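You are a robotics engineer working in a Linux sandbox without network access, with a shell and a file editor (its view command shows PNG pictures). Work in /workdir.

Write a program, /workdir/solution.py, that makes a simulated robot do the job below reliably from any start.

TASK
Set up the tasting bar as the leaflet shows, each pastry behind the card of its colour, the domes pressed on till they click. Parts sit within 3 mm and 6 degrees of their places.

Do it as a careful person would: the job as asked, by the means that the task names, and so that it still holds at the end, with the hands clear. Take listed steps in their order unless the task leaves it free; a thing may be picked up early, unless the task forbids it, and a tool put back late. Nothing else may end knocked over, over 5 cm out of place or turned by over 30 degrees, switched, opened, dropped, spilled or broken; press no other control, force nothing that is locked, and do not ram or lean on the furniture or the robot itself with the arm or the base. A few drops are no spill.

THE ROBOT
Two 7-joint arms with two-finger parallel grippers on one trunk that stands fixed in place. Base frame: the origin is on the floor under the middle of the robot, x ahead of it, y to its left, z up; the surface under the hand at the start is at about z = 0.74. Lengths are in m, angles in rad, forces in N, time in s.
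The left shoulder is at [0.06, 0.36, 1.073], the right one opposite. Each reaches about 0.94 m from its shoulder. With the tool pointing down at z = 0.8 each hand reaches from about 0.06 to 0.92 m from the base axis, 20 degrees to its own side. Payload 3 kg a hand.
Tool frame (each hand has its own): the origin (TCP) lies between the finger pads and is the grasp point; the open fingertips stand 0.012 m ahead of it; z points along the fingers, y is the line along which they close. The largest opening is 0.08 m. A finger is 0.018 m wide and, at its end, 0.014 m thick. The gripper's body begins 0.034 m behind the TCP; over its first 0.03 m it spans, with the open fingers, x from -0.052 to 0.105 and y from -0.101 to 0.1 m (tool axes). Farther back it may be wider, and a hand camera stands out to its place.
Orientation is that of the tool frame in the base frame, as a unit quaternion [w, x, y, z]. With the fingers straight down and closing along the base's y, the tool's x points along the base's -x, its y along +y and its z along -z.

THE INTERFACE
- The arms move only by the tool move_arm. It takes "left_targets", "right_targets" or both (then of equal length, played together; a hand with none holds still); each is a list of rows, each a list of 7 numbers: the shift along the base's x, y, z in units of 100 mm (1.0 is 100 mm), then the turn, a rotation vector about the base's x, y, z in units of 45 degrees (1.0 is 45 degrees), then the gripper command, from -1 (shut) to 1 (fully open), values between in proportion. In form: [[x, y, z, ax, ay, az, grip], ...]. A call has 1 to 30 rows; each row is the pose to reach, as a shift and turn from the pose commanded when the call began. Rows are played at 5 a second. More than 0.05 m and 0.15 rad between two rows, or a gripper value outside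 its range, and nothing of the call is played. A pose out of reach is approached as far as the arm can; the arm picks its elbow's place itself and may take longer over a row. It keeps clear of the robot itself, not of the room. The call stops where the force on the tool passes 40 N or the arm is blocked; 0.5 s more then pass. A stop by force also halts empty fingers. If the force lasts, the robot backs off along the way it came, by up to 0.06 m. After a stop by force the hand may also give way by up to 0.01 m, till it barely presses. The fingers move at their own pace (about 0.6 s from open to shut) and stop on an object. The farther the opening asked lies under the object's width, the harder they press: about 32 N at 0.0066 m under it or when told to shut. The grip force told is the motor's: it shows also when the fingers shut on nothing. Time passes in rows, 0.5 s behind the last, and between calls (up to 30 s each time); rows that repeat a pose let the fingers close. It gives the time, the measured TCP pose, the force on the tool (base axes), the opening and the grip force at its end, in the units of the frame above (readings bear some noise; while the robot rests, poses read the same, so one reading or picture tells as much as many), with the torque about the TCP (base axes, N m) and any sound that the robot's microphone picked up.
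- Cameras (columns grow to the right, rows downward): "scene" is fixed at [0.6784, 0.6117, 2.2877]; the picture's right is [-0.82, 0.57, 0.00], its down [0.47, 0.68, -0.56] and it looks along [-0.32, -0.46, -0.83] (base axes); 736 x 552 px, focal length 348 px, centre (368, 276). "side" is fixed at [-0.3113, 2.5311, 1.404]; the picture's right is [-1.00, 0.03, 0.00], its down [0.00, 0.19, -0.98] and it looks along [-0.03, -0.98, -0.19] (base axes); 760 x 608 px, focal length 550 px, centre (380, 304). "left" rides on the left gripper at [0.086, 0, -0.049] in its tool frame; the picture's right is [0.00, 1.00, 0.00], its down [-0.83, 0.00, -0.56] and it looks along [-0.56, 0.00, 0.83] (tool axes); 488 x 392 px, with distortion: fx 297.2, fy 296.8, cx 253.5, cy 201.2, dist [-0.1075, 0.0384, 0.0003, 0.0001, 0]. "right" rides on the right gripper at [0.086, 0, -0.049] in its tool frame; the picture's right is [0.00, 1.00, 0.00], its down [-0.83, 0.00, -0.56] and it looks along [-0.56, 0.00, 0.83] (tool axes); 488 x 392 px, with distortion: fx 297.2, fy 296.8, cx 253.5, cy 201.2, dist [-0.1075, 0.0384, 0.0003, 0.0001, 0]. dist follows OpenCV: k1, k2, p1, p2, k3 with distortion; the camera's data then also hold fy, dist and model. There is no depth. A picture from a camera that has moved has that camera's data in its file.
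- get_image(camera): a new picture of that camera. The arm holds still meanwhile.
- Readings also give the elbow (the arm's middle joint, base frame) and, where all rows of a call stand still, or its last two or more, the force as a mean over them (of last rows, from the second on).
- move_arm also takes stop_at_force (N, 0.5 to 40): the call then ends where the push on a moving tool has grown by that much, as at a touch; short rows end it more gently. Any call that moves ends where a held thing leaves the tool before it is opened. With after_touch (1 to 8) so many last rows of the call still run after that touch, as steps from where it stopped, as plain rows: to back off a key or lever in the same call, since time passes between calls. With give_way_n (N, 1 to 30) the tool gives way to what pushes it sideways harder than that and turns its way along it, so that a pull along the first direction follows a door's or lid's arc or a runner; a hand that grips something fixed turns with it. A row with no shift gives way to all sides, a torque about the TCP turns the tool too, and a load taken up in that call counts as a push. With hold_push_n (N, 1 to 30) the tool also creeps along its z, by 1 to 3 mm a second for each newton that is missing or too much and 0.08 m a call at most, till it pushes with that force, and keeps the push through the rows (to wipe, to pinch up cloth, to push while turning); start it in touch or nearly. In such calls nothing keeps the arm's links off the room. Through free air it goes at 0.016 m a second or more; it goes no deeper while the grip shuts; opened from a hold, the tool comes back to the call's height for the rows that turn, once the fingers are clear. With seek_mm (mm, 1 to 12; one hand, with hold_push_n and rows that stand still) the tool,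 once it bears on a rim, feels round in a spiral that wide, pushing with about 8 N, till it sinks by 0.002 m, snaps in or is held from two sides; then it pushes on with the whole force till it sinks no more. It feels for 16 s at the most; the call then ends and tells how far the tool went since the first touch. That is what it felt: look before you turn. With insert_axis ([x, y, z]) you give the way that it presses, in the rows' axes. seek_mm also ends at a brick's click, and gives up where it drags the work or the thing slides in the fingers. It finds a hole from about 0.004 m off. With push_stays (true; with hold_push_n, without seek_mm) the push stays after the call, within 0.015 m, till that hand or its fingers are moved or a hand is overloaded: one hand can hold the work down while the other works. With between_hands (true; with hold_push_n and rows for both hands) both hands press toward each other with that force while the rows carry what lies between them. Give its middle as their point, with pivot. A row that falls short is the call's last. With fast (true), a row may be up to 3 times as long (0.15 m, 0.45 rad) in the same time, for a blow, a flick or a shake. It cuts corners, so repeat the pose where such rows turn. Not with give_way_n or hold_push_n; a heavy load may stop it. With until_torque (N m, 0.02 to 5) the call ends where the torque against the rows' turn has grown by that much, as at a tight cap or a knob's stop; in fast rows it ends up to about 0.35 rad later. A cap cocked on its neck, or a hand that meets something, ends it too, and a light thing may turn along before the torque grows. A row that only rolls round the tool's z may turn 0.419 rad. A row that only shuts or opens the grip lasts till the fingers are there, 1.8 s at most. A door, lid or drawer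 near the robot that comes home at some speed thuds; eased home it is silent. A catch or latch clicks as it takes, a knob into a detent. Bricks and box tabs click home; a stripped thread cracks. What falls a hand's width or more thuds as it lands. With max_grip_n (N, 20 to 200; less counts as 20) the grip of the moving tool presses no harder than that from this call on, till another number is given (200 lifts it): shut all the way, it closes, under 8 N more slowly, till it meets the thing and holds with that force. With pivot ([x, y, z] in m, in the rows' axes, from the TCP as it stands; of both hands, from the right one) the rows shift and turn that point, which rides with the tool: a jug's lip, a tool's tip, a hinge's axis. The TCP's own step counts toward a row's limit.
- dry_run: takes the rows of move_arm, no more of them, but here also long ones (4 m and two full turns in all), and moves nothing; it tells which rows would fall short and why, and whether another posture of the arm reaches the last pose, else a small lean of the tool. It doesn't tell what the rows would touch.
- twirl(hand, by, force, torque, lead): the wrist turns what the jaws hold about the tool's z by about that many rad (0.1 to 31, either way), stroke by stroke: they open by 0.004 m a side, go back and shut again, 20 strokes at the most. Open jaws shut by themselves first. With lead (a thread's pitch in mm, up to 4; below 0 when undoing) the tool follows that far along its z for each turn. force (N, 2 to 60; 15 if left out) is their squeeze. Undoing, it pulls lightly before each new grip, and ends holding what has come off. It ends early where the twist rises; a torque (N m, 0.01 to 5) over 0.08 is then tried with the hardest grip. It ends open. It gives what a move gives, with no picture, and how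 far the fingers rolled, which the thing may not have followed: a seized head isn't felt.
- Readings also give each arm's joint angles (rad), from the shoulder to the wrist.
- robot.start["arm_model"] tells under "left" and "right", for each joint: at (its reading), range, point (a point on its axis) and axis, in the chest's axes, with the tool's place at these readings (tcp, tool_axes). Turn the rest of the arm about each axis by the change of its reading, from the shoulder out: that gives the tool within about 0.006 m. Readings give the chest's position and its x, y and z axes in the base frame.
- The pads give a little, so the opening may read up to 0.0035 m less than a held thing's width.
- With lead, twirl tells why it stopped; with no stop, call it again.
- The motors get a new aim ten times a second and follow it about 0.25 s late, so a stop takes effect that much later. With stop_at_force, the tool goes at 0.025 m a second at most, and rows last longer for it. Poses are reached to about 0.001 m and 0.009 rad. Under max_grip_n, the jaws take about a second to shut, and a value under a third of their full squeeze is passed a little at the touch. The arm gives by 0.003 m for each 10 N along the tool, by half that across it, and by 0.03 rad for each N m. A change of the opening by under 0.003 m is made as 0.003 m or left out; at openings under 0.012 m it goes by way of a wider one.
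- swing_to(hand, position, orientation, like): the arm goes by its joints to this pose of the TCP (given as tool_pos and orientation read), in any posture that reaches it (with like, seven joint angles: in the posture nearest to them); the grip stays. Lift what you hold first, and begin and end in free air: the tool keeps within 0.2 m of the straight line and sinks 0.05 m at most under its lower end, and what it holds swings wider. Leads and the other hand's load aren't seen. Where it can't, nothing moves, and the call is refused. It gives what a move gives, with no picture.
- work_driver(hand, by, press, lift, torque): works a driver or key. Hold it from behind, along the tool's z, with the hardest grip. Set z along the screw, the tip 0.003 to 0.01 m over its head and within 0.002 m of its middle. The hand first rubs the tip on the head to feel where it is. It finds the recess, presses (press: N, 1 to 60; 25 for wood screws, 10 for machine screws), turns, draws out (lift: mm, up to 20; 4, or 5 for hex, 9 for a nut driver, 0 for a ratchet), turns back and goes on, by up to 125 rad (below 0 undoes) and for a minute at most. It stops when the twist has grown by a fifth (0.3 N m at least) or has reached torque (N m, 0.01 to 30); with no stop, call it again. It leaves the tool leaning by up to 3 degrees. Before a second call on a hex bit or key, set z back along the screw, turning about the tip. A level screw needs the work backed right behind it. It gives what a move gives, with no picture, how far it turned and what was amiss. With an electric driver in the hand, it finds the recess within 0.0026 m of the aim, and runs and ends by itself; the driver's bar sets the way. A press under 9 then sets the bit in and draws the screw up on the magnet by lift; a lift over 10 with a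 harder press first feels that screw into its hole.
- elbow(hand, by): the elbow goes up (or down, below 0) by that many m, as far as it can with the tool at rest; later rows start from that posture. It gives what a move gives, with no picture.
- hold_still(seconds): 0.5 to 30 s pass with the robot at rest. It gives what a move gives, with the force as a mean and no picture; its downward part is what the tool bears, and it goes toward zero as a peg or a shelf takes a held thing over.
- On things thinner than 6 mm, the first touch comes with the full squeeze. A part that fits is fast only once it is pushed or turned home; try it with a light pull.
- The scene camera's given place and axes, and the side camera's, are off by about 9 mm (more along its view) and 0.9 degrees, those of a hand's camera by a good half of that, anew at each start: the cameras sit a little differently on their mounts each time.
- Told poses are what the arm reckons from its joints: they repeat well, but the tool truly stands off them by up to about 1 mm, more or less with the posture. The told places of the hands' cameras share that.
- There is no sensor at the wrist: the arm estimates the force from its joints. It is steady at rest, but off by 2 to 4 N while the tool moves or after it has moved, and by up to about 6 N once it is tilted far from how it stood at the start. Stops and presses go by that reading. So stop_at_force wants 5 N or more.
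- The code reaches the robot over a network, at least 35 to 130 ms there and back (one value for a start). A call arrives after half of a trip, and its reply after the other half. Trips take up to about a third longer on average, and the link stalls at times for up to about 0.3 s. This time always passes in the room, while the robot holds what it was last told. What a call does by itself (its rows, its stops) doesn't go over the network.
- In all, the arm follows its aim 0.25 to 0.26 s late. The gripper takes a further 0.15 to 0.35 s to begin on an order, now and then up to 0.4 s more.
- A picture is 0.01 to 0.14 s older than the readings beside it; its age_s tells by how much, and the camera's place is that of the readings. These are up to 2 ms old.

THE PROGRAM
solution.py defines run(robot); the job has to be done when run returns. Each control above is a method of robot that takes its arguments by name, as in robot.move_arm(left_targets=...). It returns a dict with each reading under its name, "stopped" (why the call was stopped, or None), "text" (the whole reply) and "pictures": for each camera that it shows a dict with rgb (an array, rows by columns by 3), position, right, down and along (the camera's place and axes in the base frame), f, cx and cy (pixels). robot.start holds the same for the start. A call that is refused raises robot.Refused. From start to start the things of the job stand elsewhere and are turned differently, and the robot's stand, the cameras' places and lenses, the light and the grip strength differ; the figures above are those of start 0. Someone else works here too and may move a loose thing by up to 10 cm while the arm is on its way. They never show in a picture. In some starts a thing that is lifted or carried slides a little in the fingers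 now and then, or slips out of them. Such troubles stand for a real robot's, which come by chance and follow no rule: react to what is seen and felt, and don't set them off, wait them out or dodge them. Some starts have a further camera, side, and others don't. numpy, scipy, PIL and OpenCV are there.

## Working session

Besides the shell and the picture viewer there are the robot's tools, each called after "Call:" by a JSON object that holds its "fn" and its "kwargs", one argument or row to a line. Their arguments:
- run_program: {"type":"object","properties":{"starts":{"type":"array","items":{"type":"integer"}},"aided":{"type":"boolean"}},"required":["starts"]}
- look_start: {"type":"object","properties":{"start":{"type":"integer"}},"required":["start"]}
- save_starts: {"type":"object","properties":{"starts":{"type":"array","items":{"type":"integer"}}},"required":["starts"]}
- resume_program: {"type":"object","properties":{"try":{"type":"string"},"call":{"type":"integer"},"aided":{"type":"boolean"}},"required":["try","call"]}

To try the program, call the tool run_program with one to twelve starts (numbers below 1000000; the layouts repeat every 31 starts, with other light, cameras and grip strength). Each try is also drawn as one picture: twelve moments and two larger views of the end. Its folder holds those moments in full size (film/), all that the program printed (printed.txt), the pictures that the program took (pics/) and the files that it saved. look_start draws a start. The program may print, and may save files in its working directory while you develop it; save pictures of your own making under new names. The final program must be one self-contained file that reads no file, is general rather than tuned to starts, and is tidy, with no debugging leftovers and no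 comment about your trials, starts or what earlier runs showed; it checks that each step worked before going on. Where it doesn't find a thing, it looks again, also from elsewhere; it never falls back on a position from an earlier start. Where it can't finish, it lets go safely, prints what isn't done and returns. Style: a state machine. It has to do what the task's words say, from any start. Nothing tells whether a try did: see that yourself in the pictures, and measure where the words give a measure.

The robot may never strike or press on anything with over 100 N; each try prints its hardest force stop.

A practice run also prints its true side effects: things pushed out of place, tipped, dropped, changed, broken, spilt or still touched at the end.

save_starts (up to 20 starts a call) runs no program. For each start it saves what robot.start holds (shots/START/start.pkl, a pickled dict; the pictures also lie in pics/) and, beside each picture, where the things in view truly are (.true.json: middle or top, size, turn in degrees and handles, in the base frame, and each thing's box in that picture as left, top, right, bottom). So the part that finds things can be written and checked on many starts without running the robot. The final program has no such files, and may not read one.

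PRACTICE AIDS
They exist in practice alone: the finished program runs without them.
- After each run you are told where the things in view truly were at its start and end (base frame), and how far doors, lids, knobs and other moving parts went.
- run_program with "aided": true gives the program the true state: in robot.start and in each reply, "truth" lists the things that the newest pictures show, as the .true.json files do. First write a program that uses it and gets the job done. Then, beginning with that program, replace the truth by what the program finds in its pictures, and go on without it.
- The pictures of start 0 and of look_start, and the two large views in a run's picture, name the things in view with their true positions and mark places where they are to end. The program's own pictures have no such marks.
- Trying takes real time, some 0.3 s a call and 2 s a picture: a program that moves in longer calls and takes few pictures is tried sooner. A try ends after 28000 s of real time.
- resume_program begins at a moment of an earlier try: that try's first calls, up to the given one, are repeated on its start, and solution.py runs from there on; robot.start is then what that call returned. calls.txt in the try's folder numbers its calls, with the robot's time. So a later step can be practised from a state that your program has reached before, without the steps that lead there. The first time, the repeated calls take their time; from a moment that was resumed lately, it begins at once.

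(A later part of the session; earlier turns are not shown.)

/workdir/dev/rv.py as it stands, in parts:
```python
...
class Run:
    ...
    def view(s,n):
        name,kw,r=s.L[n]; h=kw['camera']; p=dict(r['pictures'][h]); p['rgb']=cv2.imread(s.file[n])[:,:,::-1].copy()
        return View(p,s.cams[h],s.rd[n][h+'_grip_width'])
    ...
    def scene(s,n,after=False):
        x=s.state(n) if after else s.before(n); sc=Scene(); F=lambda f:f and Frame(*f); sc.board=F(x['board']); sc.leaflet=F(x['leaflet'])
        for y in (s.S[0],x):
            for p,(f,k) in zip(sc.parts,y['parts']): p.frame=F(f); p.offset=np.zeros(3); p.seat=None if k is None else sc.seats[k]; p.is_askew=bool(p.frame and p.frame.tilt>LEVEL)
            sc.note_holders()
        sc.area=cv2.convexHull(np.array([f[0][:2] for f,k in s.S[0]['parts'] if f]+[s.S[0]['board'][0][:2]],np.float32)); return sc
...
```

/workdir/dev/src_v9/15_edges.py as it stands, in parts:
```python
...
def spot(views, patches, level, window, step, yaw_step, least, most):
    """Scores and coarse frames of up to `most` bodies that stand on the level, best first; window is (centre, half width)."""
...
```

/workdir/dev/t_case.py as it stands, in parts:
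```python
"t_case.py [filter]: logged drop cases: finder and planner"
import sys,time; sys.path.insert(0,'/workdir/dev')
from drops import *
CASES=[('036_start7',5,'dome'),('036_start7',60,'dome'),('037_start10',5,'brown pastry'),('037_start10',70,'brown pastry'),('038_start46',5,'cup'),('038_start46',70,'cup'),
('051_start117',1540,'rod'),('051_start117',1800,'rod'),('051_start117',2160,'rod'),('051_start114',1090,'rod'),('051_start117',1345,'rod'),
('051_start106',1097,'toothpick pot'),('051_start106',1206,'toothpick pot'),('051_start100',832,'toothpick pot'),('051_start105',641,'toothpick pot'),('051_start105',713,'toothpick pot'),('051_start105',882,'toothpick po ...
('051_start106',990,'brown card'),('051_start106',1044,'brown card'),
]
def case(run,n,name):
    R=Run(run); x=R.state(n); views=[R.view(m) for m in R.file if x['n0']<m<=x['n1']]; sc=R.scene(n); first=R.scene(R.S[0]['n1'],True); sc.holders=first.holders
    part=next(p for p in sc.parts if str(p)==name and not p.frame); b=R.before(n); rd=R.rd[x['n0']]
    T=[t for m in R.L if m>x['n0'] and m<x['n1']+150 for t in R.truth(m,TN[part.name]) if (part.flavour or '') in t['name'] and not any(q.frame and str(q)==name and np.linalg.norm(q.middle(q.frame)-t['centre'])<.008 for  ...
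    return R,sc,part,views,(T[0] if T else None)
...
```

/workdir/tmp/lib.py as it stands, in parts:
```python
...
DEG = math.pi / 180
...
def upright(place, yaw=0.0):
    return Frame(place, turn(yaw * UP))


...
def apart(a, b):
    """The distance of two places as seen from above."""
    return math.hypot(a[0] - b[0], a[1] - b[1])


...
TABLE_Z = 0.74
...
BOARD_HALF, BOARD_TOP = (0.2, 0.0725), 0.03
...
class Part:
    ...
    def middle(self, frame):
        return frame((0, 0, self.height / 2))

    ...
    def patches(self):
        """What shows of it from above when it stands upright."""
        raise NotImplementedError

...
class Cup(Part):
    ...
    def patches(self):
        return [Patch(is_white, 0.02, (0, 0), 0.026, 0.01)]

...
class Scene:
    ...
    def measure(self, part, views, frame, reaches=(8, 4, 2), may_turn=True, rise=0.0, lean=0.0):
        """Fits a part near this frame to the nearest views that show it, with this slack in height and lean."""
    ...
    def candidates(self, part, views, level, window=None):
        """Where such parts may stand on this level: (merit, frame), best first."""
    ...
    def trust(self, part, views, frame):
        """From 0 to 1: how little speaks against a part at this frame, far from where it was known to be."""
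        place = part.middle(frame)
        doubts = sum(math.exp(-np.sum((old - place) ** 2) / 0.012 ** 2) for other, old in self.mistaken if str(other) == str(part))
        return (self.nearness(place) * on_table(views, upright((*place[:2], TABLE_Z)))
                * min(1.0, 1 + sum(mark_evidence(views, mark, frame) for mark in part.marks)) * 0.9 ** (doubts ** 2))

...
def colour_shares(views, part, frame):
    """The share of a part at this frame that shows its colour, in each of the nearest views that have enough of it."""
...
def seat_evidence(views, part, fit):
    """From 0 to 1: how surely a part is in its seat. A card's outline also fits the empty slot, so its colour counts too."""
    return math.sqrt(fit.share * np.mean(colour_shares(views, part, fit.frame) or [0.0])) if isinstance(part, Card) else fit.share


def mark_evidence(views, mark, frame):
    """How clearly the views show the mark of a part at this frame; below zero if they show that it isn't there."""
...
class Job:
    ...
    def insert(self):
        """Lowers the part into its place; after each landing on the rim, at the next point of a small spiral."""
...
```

View /workdir/tmp/a.png

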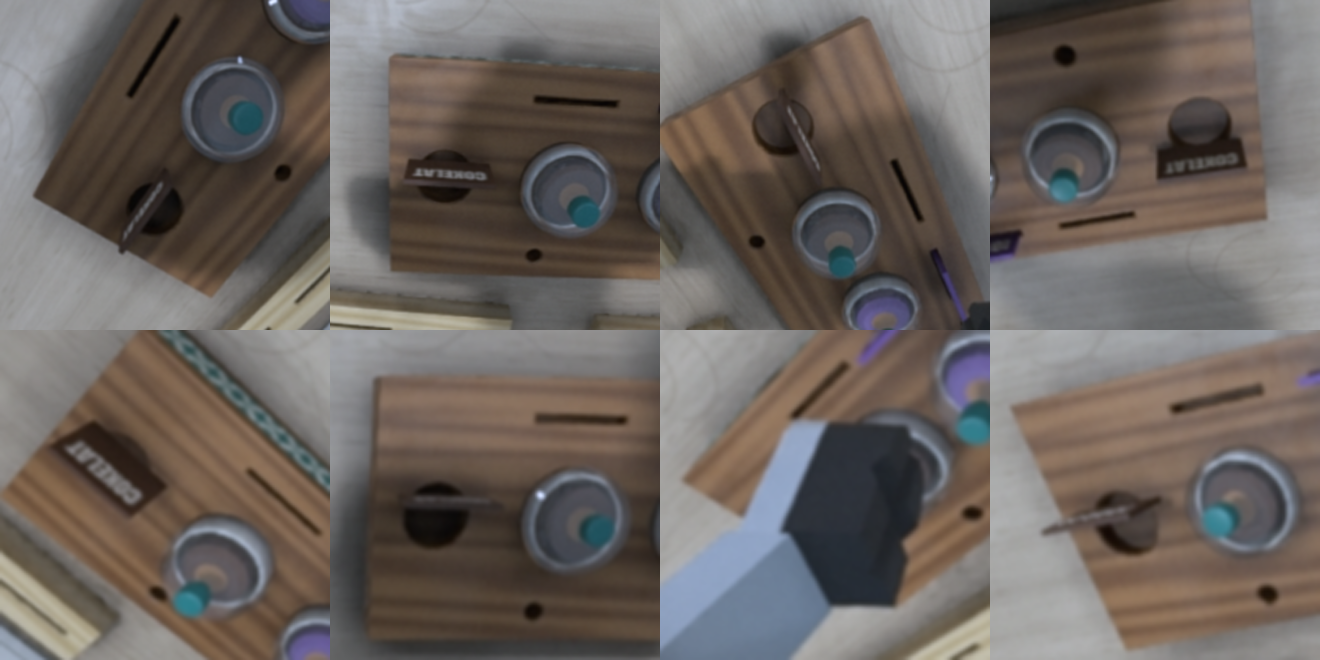

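```bash
cd /workdir; cat dev/src/15_edges.py | sed -n 1,200p | grep -n "def spot" -A48; grep -n "def spot" dev/src/*; cat > tmp/t.py <<'E'
import sys; sys.path.insert(0,'/workdir/dev')
from t_case import *
R,sc,part,views,t=case(*CASES[23])
for vs in (views, views+[R.view(n) for n in R.file if 1043<n<=1081]):
  for h in (0.018,BOARD_TOP):
    sp=spot(vs,part.patches(),TABLE_Z+h,None,0.002,part.yaw_step,0.05,60)
    print(h,[(k,round(s,2),np.round(f.origin[:2],3).tolist()) for k,(s,f) in enumerate(sp) if apart(f.origin,(.639,-.328))<.015])
    print([(round(m,2),np.round(f.origin[:2],3).tolist(),round(mark_evidence(vs,part.marks[0],f),2)) for m,f in sc.candidates(part,vs,TABLE_Z+h)])
  f=sc.measure(part,vs,upright((.639,-.328,.77),-90*DEG)); print(f.frame.origin,f.share,f.count,sc.trust(part,vs,f.frame),mark_evidence(vs,part.marks[0],f.frame),colour_shares(vs,part,f.frame))
sc=R.scene(1080,True); p=sc.parts[-1]; print(p.frame and (p.middle(p.frame),p.frame.tilt/DEG,p.seat), sc.board.origin)
f=sc.measure(p,vs,p.frame); print(f.share,colour_shares(vs,p,f.frame),seat_evidence(vs,p,f))
E
python3 tmp/t.py
```

```text
137:def spot(views, patches, level, window, step, yaw_step, least, most):
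138-    """Scores and coarse frames of up to `most` bodies that stand on the level, best first; window is (centre, half width)."""
139-    spans = [WORK_X, WORK_Y] if window is None else [(c - window[1], c + window[1]) for c in window[0][:2]]
140-    grid = np.meshgrid(*[np.arange(*span, step) for span in spans], indexing='ij')
141-    maps = [level_map(views, patch.test, grid, level + patch.height) for patch in patches]
142-    yaws = np.arange(0, math.pi, yaw_step) if yaw_step else [0.0]
143-    best, best_yaw = np.full(grid[0].shape, -1.0), np.zeros(grid[0].shape)
144-    for yaw in yaws:
145-        scores = []
146-        for patch, evidence in zip(patches, maps):
147-            n = int((math.hypot(*patch.half) + patch.radius + patch.rim) / step) + 1
148-            gx, gy = np.meshgrid(*[np.arange(-n, n + 1) * step] * 2, indexing='ij')
149-            c, s = math.cos(yaw), math.sin(yaw)
150-            beyond = np.hypot(np.maximum(np.abs(c * gx + s * gy) - patch.half[0], 0),
151-                              np.maximum(np.abs(c * gy - s * gx) - patch.half[1], 0)) - patch.radius
152-            core, rim = beyond <= 0, (beyond > 0) & (beyond < patch.rim)
153-            kernel = (core / core.sum() - rim / rim.sum()) / 2
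154-            scores.append(cv2.filter2D(evidence, -1, kernel, borderType=cv2.BORDER_CONSTANT))
155-        score = (np.min(scores, axis=0) * 3 + np.mean(scores, axis=0)) / 4
156-        best_yaw[score > best] = yaw
157-        best = np.maximum(best, score)
158-    found = []
159-    spacing = max(0.03, max(patch.half[0] for patch in patches))
160-    while len(found) < most and best.max() > least:
161-        at = np.unravel_index(np.argmax(best), best.shape)
162-        found.append((best[at], upright((grid[0][at], grid[1][at], level), best_yaw[at])))
163-        best[np.hypot(grid[0] - grid[0][at], grid[1] - grid[1][at]) < spacing] = -1
164-    return found
dev/src/15_edges.py:137:def spot(views, patches, level, window, step, yaw_step, least, most):
dev/src/20_board.py:70:def spot_board(views):
0.018 [(10, np.float64(0.51), [0.632, -0.33])]
[]
0.03 [(11, np.float64(0.41), [0.628, -0.334])]
[(0.31, [0.632, -0.333], np.float64(0.34))]
[ 0.63591738 -0.32687076  0.77      ] 0.3678571428571429 103 1.0 0.5832898659246749 [np.float32(0.62906903), np.float32(0.8333333), np.float32(0.88151044), np.float32(0.91186523), np.float32(0.78149414)]
0.018 [(6, np.float64(0.49), [0.632, -0.33])]
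[]
0.03 [(12, np.float64(0.35), [0.628, -0.334])]
[(0.17, [0.632, -0.33], np.float64(0.32))]
[ 0.63851777 -0.32718416  0.77      ] 0.4427710843373494 147 1.0 0.30400221619969436 [np.float32(0.91398114), np.float32(0.9895833), np.float32(0.97526044), np.float32(1.0), np.float32(0.93111163)]
(array([ 0.64210946, -0.32748612,  0.78226983]), 167.62284159844634, None) [ 0.64677963 -0.16442498  0.74      ]
0.5557809330628803 [np.float32(0.9736328), np.float32(0.9917399), np.float32(1.0), np.float32(1.0), np.float32(0.97347003)] 0.7409338150351094
```

```bash
cd /workdir; ls runs | grep -E '^0(33|42|48|49|52)_' | sed 's/.*start//' | awk '{print $1%31}' | sort -n | uniq -c | awk '{printf "%s:%s ",$2,$1}'; echo; cat runs/0{33,42,48,49,52}_*/printed.txt | grep ':' | sed 's/^\(green\|yellow\|purple\|brown\) //' | cut -c1-60 | sort | uniq -c | sort -rn | head -30; time python3 dev/smoke.py 049_start105 | tail -5; df -h /workdir | tail -1
```

```text
1:1 2:1 3:1 4:1 5:1 6:1 7:1 8:1 9:1 10:1 11:1 12:1 13:1 14:2 15:1 16:2 17:1 18:1 19:1 20:1 21:2 22:1 23:1 24:2 25:1 26:1 27:1 28:1 29:1 30:1 
      9 pastry: slipped out
      5 dome: slipped out
      5 dome: not where it was
      3 dome: the pastry has shifted
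      3 dome: has not clicked
      3 cup: slipped out
      3 card: not between the fingers
      2 sign: slipped out
      2 pastry: not where it was
      2 cup: not where it was
      2 card: slipped out
      2 card: not where it was
      1 sign: the board is not where it was
      1 rod: slipped out
      1 cup: the hand met something on its way down
      1 Not done: sign
      1 Not done: rod
call 219: dry_run instead of move_arm 219
aim approach carry centre check choose grasp insert release survey
/dev/vda        252G  4.5G   77G   6% /
real	0m40.898s
user	0m54.861s
sys	0m0.987s
```

```bash
cd /workdir; cat dev/src/05_arm.py dev/src/40_plan.py
```

```text
# ---------------------------------------------------------------- the arms

ROWS_A_SECOND, MOST_ROWS = 5, 30
FULL_OPENING = 0.08
PLAIN_POSTURE = [-0.32, -0.4, 0.0, 2.3, 0.0, 1.45, -0.32]


class Link:
    """The connection to the robot; keeps the newest readings and the sounds heard."""

    def __init__(self, robot):
        self.robot, self.readings, self.sounds = robot, robot.start, []

    def call(self, control, **arguments):
        reply = getattr(self.robot, control)(**arguments)
        if 'left_tool_pos' in reply:
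            self.readings = reply
        if reply.get('heard'):
            self.sounds.append(str(reply['heard']))
        return reply


class Arm:
    """One arm with its gripper and its hand camera."""

    def __init__(self, link, name):
        self.link, self.name = link, name
        self.side = 1.0 if name == 'left' else -1.0
        start = link.robot.start
        model = start['arm_model'][name]
        self.shoulder = np.array(start['chest position']) + model['point'][0]
        self.yaw_range = model['range'][6]
        self.yaw, self.asked_opening, self.camera = 0.0, FULL_OPENING, None
        self.park = pose_at((0.42, 0.48 * self.side, 1.12), 0.0, 15 * DEG)

    def read(self, what):
        return np.array(self.link.readings[f'{self.name}_{what}'], float)

    @property
    def tool(self):
        return Frame(self.read('tool_pos'), Rotation.from_quat(np.roll(self.read('orientation'), -1)).as_matrix())

    @property
    def pose(self):
        return tool_pose(self.tool, self.yaw)

    @property
    def opening(self):
        return float(self.read('grip_width'))

    @property
    def is_shut(self):
        return self.opening < 0.0015

    @property
    def push(self):
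        """The upward force on the tool."""
        return float(self.read('ft_force')[2])

    @property
    def squeeze(self):
        return float(self.read('grasp_force'))

    @property
    def twist(self):
        """The roll of the upper arm, which creeps away from zero as the hand goes round the table."""
        return abs(self.read('joint angles')[2])

    def swing_home(self):
        """Goes by the joints to the parking pose, in the arm's plain posture."""
        x, y, z, w = Rotation.from_matrix(tool_axes(self.park)).as_quat()
        try:
            self.link.call('swing_to', hand=self.name, position=self.park[:3].tolist(), orientation=[w, x, y, z], like=PLAIN_POSTURE)
            self.yaw = self.park[3]
        except self.link.robot.Refused as refusal:
            print('The arm could not be parked:', refusal)

    def rows(self, shifts, turns, openings=None):
        openings = np.full(len(shifts), self.asked_opening) if openings is None else np.array(openings)
        grips = np.clip(2 * openings / FULL_OPENING - 1, -1, 1)
        return {f'{self.name}_targets': np.c_[shifts * 10, turns / (45 * DEG), grips].tolist()}

    def rows_to(self, poses):
        tool = self.tool
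        turns = Rotation.from_matrix(tool_axes(poses) @ tool.axes.T).as_rotvec()
        past_half_turn = np.abs(turns[:, 2] - (poses[:, 3] - self.pose[3])) > math.pi
        turns[past_half_turn] -= 2 * math.pi * unit(turns[past_half_turn])
        return self.rows(poses[:, :3] - tool.origin, turns)

    def play(self, poses, **options):
        """Plays these poses, one a row. Returns whether the arm got through them all."""
        calls = max(len(poses) / MOST_ROWS, np.ptp(np.array(poses)[:, 3]) / (130 * DEG))
        for part in np.array_split(np.array(poses), math.ceil(calls)):
            reply = self.link.call('move_arm', **self.rows_to(part), **options)
            self.yaw = min(part[:, 3], key=lambda yaw: abs(wrap(yaw - self.pose[3])))
            if reply['stopped'] or 'out of reach' in reply['text']:
                return False
        return True

    def move(self, *waypoints, speed=0.18, **options):
        """Goes through the waypoints in straight lines and comes to rest. Returns whether it got there."""
        poses = spaced([self.pose, *waypoints], speed / ROWS_A_SECOND, 0.125)
        return self.play(poses + [poses[-1]], **options)

    def rise(self, by, speed=0.1):
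        return self.move(raised(self.pose, by), speed=speed)

    def lower(self, goal, force, step=0.004):
        """Goes down to the goal until it is there or touches something; returns the height left.

        The force is estimated and may jump in free air, so a touch counts when it repeats at the same height.
        """
        last_stop = math.inf
        while True:
            height = self.pose[2] - goal[2]
            heights = np.linspace(height, 0, max(1, math.ceil(height / step)) + 1)[1:]
            arrived = self.play([raised(goal, z) for z in heights], stop_at_force=force)
            height = self.pose[2] - goal[2]
            if arrived or height < 0.0012 or height > last_stop - 0.001 or self.is_shut:
                return height
            last_stop, goal = height, raised(self.pose, -height)

    def nudge(self, shift, **options):
        """Shifts the commanded pose, also while the tool presses on something."""
        shifts = np.outer([0.5, 1, 1], shift)
        return self.link.call('move_arm', **self.rows(shifts, 0 * shifts), **options)

    def set_opening(self, opening, **options):
        self.asked_opening = opening
        self.nudge(np.zeros(3), **options)

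    def cradle(self, openings, sink):
        """Takes the fingers through these openings, one a row, while the tool sinks a little."""
        shifts = np.outer(np.minimum(np.arange(1, len(openings) + 1) / 2, 1), -sink * UP)
        self.asked_opening = openings[-1]
        self.link.call('move_arm', **self.rows(shifts, 0 * shifts, openings))

    def can_follow(self, waypoints):
        """Asks the robot whether the arm can go through these waypoints from where it is."""
        poses = [a + (b - a) * t for a, b in itertools.pairwise([self.pose, *waypoints])
                 for t in np.linspace(0, 1, math.ceil(abs(b[3] - a[3]) / (45 * DEG) + 1e-9) + 1)[1:]]
        try:
            return 'fall short' not in self.link.call('dry_run', **self.rows_to(np.array(poses)))['text']
        except self.link.robot.Refused:
            return False

    def look(self):
        picture = self.link.call('get_image', camera=self.name)['pictures'][self.name]
        self.camera = self.camera or Camera(picture, self.tool)
        return View(picture, self.camera, self.opening)


def spaced(waypoints, shift_step, turn_step):
    """Poses along the waypoints, at most one step apart, with a soft start and stop on each leg."""
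    poses = []
    for a, b in itertools.pairwise(waypoints):
        steps = max(np.linalg.norm(b[:3] - a[:3]) / shift_step, np.linalg.norm(b[3:] - a[3:]) / turn_step)
        weights = np.ones(1) if steps < 0.5 else np.r_[0.5, np.ones(math.ceil(steps - 1 + 1e-9)), 0.5]
        if steps > 0.01 or not poses:
            poses += [a + (b - a) * t for t in np.cumsum(weights) / weights.sum()]
    return poses


# ---------------------------------------------------------------- choosing a hand and a grip

EASY_PITCH, MOST_PITCH, MOST_ROLL = 48 * DEG, 74 * DEG, 25 * DEG
LOOK_HEIGHT = 0.06

Hold = namedtuple('Hold', 'cost grip frame')        # frame: the part in the tool's axes
Stance = namedtuple('Stance', 'cost pose flipped')
Plan = namedtuple('Plan', 'cost arm part seat hold pick place')


def holds(part, rests):
    """The ways to take the part from these rests: each grip with each pitch of the tool, the cheapest first."""
    found = []
    for rest, grip, pitch in ((rest, grip, pitch * DEG) for rest in rests for grip in rest.grips for pitch in grip.pitches):
        height = grip.tips + FINGERTIP * math.cos(pitch) + FINGER_HALF * abs(math.sin(pitch))
        tool = tool_frame(pose_at(turn(grip.yaw * UP) @ (-grip.shift, 0, height), grip.yaw, pitch))
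        found.append(Hold(grip.cost + abs(pitch) / (10 * DEG), grip, tool.inverse() @ part.resting(rest)))
    return sorted(found, key=lambda hold: hold.cost)


def stances(arm, part, held, frame, openings, solids, leeway=0.0):
    """The tool poses that have the held part at this frame, in any turn that looks alike, with a cost for tight ones.

    The fingers need room at each of the openings; with some leeway they may be tried where they might touch something.
    """
    spins = np.arange(0, 360, 180 if part.yaw_step else 10) * DEG
    axes = frame.axes @ Rotation.from_rotvec(np.outer(spins, UP)).as_matrix() @ held.axes.T
    points_down = (axes[:, 2, 2] < -math.cos(MOST_PITCH)) & (np.abs(axes[:, 2, 1]) < math.sin(MOST_ROLL))
    axes, spins = axes[points_down], spins[points_down]
    if not len(spins):
        return []
    poses = np.c_[frame.origin - axes @ held.origin, Rotation.from_matrix(axes @ TOOL_DOWN).as_euler('ZYX')]
    poses = np.vstack([poses + [0, 0, 0, turns * 2 * math.pi, 0, 0] for turns in (-1, 0, 1)])
    eases = np.minimum(ease(arm, poses), ease(arm, raised(poses, LOOK_HEIGHT)))
    poses, flipped, eases = poses[eases > 0], np.tile(spins > 0, 3)[eases > 0], eases[eases > 0]
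    if not len(poses):
        return []
    hand_gap = np.min([clearance(raised(poses, z), HAND, solids, arm) for z in (0.0, LOOK_HEIGHT)], axis=0)
    hand_gap = np.minimum(hand_gap, clearance(poses, HAND, part.solids(frame)) + 0.006)
    jaws = np.vstack([fingers(opening) for opening in openings])
    finger_gap = np.min([clearance(raised(poses, z), jaws, solids) for z in (0.0, 0.015, 0.03)], axis=0)
    toward_other_arm = np.maximum(0.22 - poses[:, 0] - arm.side * poses[:, 1], 0)
    costs = (6 * np.clip(1 - hand_gap / 0.02, 0, 1) ** 2 + 6 * np.clip(1 - finger_gap / 0.008, 0, 2) ** 2 + 30 * toward_other_arm
             + 3 * np.clip(1 - eases, 0, 1) ** 2 + (np.abs(poses[:, 5]) + np.maximum(np.abs(poses[:, 4]) - EASY_PITCH, 0)) / (5 * DEG))
    usable = (hand_gap > 0.001) & (finger_gap > 0.0008 - leeway)
    return [Stance(*entry) for entry in zip(costs[usable], poses[usable], flipped[usable])]


def release_opening(grip):
    return grip.width + 0.009


def pick_stances(arm, part, hold, solids):
    return stances(arm, part, hold.frame, part.frame, (hold.grip.opening, hold.grip.width), solids, 0.003 * part.is_askew)


def place_stances(arm, part, held, grip, frame, solids):
    return stances(arm, part, held, frame, [release_opening(grip)], solids)


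def travel_cost(a, b):
    return 2 * apart(a, b) + 0.5 * abs(a[3] - b[3])


def make_plans(scene, arms, jobs, failed):
    """Yields ways to do one of the jobs, each a part and its seat; the cheapest first. The parts are alike and rest alike.

    Ways that resemble one of the failed plans cost more.
    """
    def setback(arm, part, pose):
        return 3 * sum(old.arm is arm and old.part is part and np.linalg.norm(old.pick[3:] - pose[3:]) < 25 * DEG for old in failed)

    plans = []
    solids = {part: scene.solids(but=part) for part, _ in jobs}
    first = jobs[0][0]
    for hold in holds(first, first.rests_near(first.frame)):
        plans.sort(key=lambda plan: plan.cost)
        while plans and plans[0].cost < hold.cost + 1.5:
            yield plans.pop(0)
        for arm in arms:
            now, picks, places = arm.pose, {}, {}
            for part, seat in jobs:
                if part not in picks:
                    picks[part] = [pick._replace(cost=pick.cost + setback(arm, part, pick.pose))
                                   for pick in pick_stances(arm, part, hold, solids[part])]
                if picks[part] and seat not in places:
                    places[seat] = place_stances(arm, part, hold.frame, hold.grip, seat.release_frame(scene.board), solids[part])
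                pairs = [Plan(hold.cost + seat.cost + pick.cost + place.cost + part.flip_cost * (pick.flipped != place.flipped)
                              + travel_cost(now, pick.pose) + travel_cost(pick.pose, place.pose),
                              arm, part, seat, hold, pick.pose, place.pose)
                         for pick in picks[part] for place in places[seat]]
                plans += sorted(pairs, key=lambda plan: plan.cost)[:3]
    yield from sorted(plans, key=lambda plan: plan.cost)


def hand_body(opening, part=None, held=None):
    return np.vstack([HAND, fingers(opening)] + ([load_balls(part, held)] if held else []))


def has_way_in(scene, plan):
    """Whether the hand finds a clear way to the part."""
    return bool(find_route(plan.arm, plan.arm.pose, raised(plan.pick, LOOK_HEIGHT), scene.solids(), hand_body(plan.hold.grip.opening)))


def has_way_on(scene, plan):
    """Whether the hand finds a clear way with the part to its seat."""
    return bool(find_route(plan.arm, raised(plan.pick, 0.03), raised(plan.place, LOOK_HEIGHT), scene.solids(but=plan.part),
                           hand_body(plan.hold.grip.width, plan.part, plan.hold.frame)))


def best_plan(scene, arms, jobs, failed):
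    plans = itertools.islice(make_plans(scene, arms, jobs, failed), 40) if jobs else ()
    return next((plan for plan in plans if has_way_in(scene, plan) and has_way_on(scene, plan)), None)


def shifting_plan(scene, arms, parts, failed):
    """A plan that sets one of the parts down upright, or else so that a further move brings it nearer to that."""
    def jobs_for(scene, part, rest):
        if rest.turn == UPRIGHT and not part.stands_free:
            return [(part, seat) for seat in scene.open_seats() if seat.takes(part)]
        return [(part, spot) for spot in scene.free_spots(part, rest)]

    def leads_on(part, spot, rests):
        moved = copy.copy(part)
        moved.frame = spot.frame
        after = scene.lacking([part])
        after.parts.append(moved)
        return any(best_plan(after, arms, jobs_for(after, moved, rest), []) for rest in rests)

    for part in parts:
        for step, rest in enumerate(part.rests[:max(map(part.rests.index, part.rests_near(part.frame))) + 1]):
            jobs = jobs_for(scene, part, rest)
            plan = best_plan(scene, arms, jobs, failed)
            if plan and step:
                plan = best_plan(scene, arms, [job for job in jobs if leads_on(*job, part.rests[:step])], failed)
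            if plan:
                return plan
    return None


def next_plan(scene, arms, jobs, failed):
    """A plan that brings one of the jobs on; parts that have fallen come first."""
    fallen = list(dict.fromkeys(part for part, _ in jobs if part.is_askew))
    return shifting_plan(scene, arms, fallen, failed) or best_plan(scene, arms, [job for job in jobs if job[0] not in fallen], failed)


def clearing_plan(scene, arms, jobs, movable, failed):
    """A plan that sets aside a part which is in the way of the jobs, or else brings a job's own part nearer."""
    wanted = [part for part, _ in jobs]
    near = sorted((part for part in movable if part not in wanted),
                  key=lambda part: min(apart(part.frame.origin, other.frame.origin) for other in wanted) - part.height)[:4]
    for size in (1, 2, 3):
        for group in itertools.combinations(near, size):
            plan = next_plan(scene.lacking(group), arms, jobs, failed) and shifting_plan(scene, arms, group, failed)
            if plan:
                return plan
    return shifting_plan(scene, arms, [part for part in movable if part in wanted], failed)


def dragging_plan(scene, arms, parts):
    """A plan that draws one of the parts, if it lies flat in a tight spot, into the open under the shut fingertips."""
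    plans = []
    for part in parts:
        if part.rests_near(part.frame)[0].turn != FACE_UP or part.lowest(part.frame) > TABLE_Z + 0.003:
            continue
        solids, ways = scene.solids(but=part), scene.ways_out(part)
        on_top = Rest(FACE_UP, [Grip(0.0, 0.0, 2 * part.half[1], yaw * DEG, pitches=[0]) for yaw in (0, 90, 180, 270)])
        for hold, arm in itertools.product(holds(part, [on_top]), arms):
            for stance, way in itertools.product(pick_stances(arm, part, hold, solids), ways):
                poses = stance.pose + np.c_[way, 0 * way]
                if ease(arm, poses).min() > 0 and clearance(poses, hand_body(0.0), solids, arm).min() > 0:
                    plans.append(Plan(stance.cost + len(way), arm, part, Spot(Frame(way[-1]) @ part.frame), hold, poses[0], poses[-1]))
    return next((plan for plan in sorted(plans, key=lambda plan: plan.cost)[:40] if has_way_in(scene, plan)), None)


def centring_plan(scene, arms, part):
    """A plan to close the fingers on a pastry in its cup, along the way that it is off the middle."""
    plans = [Plan(hold.cost + stance.cost + travel_cost(arm.pose, stance.pose) + 30 * (tool_axes(stance.pose)[:, 0] @ unit(part.offset)) ** 2,
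                  arm, part, part.seat, hold, stance.pose, stance.pose)
             for hold in holds(part, [part.CENTRING]) for arm in arms for stance in pick_stances(arm, part, hold, scene.solids(but=part))]
    return next((plan for plan in sorted(plans, key=lambda plan: plan.cost)[:40] if has_way_in(scene, plan)), None)
```

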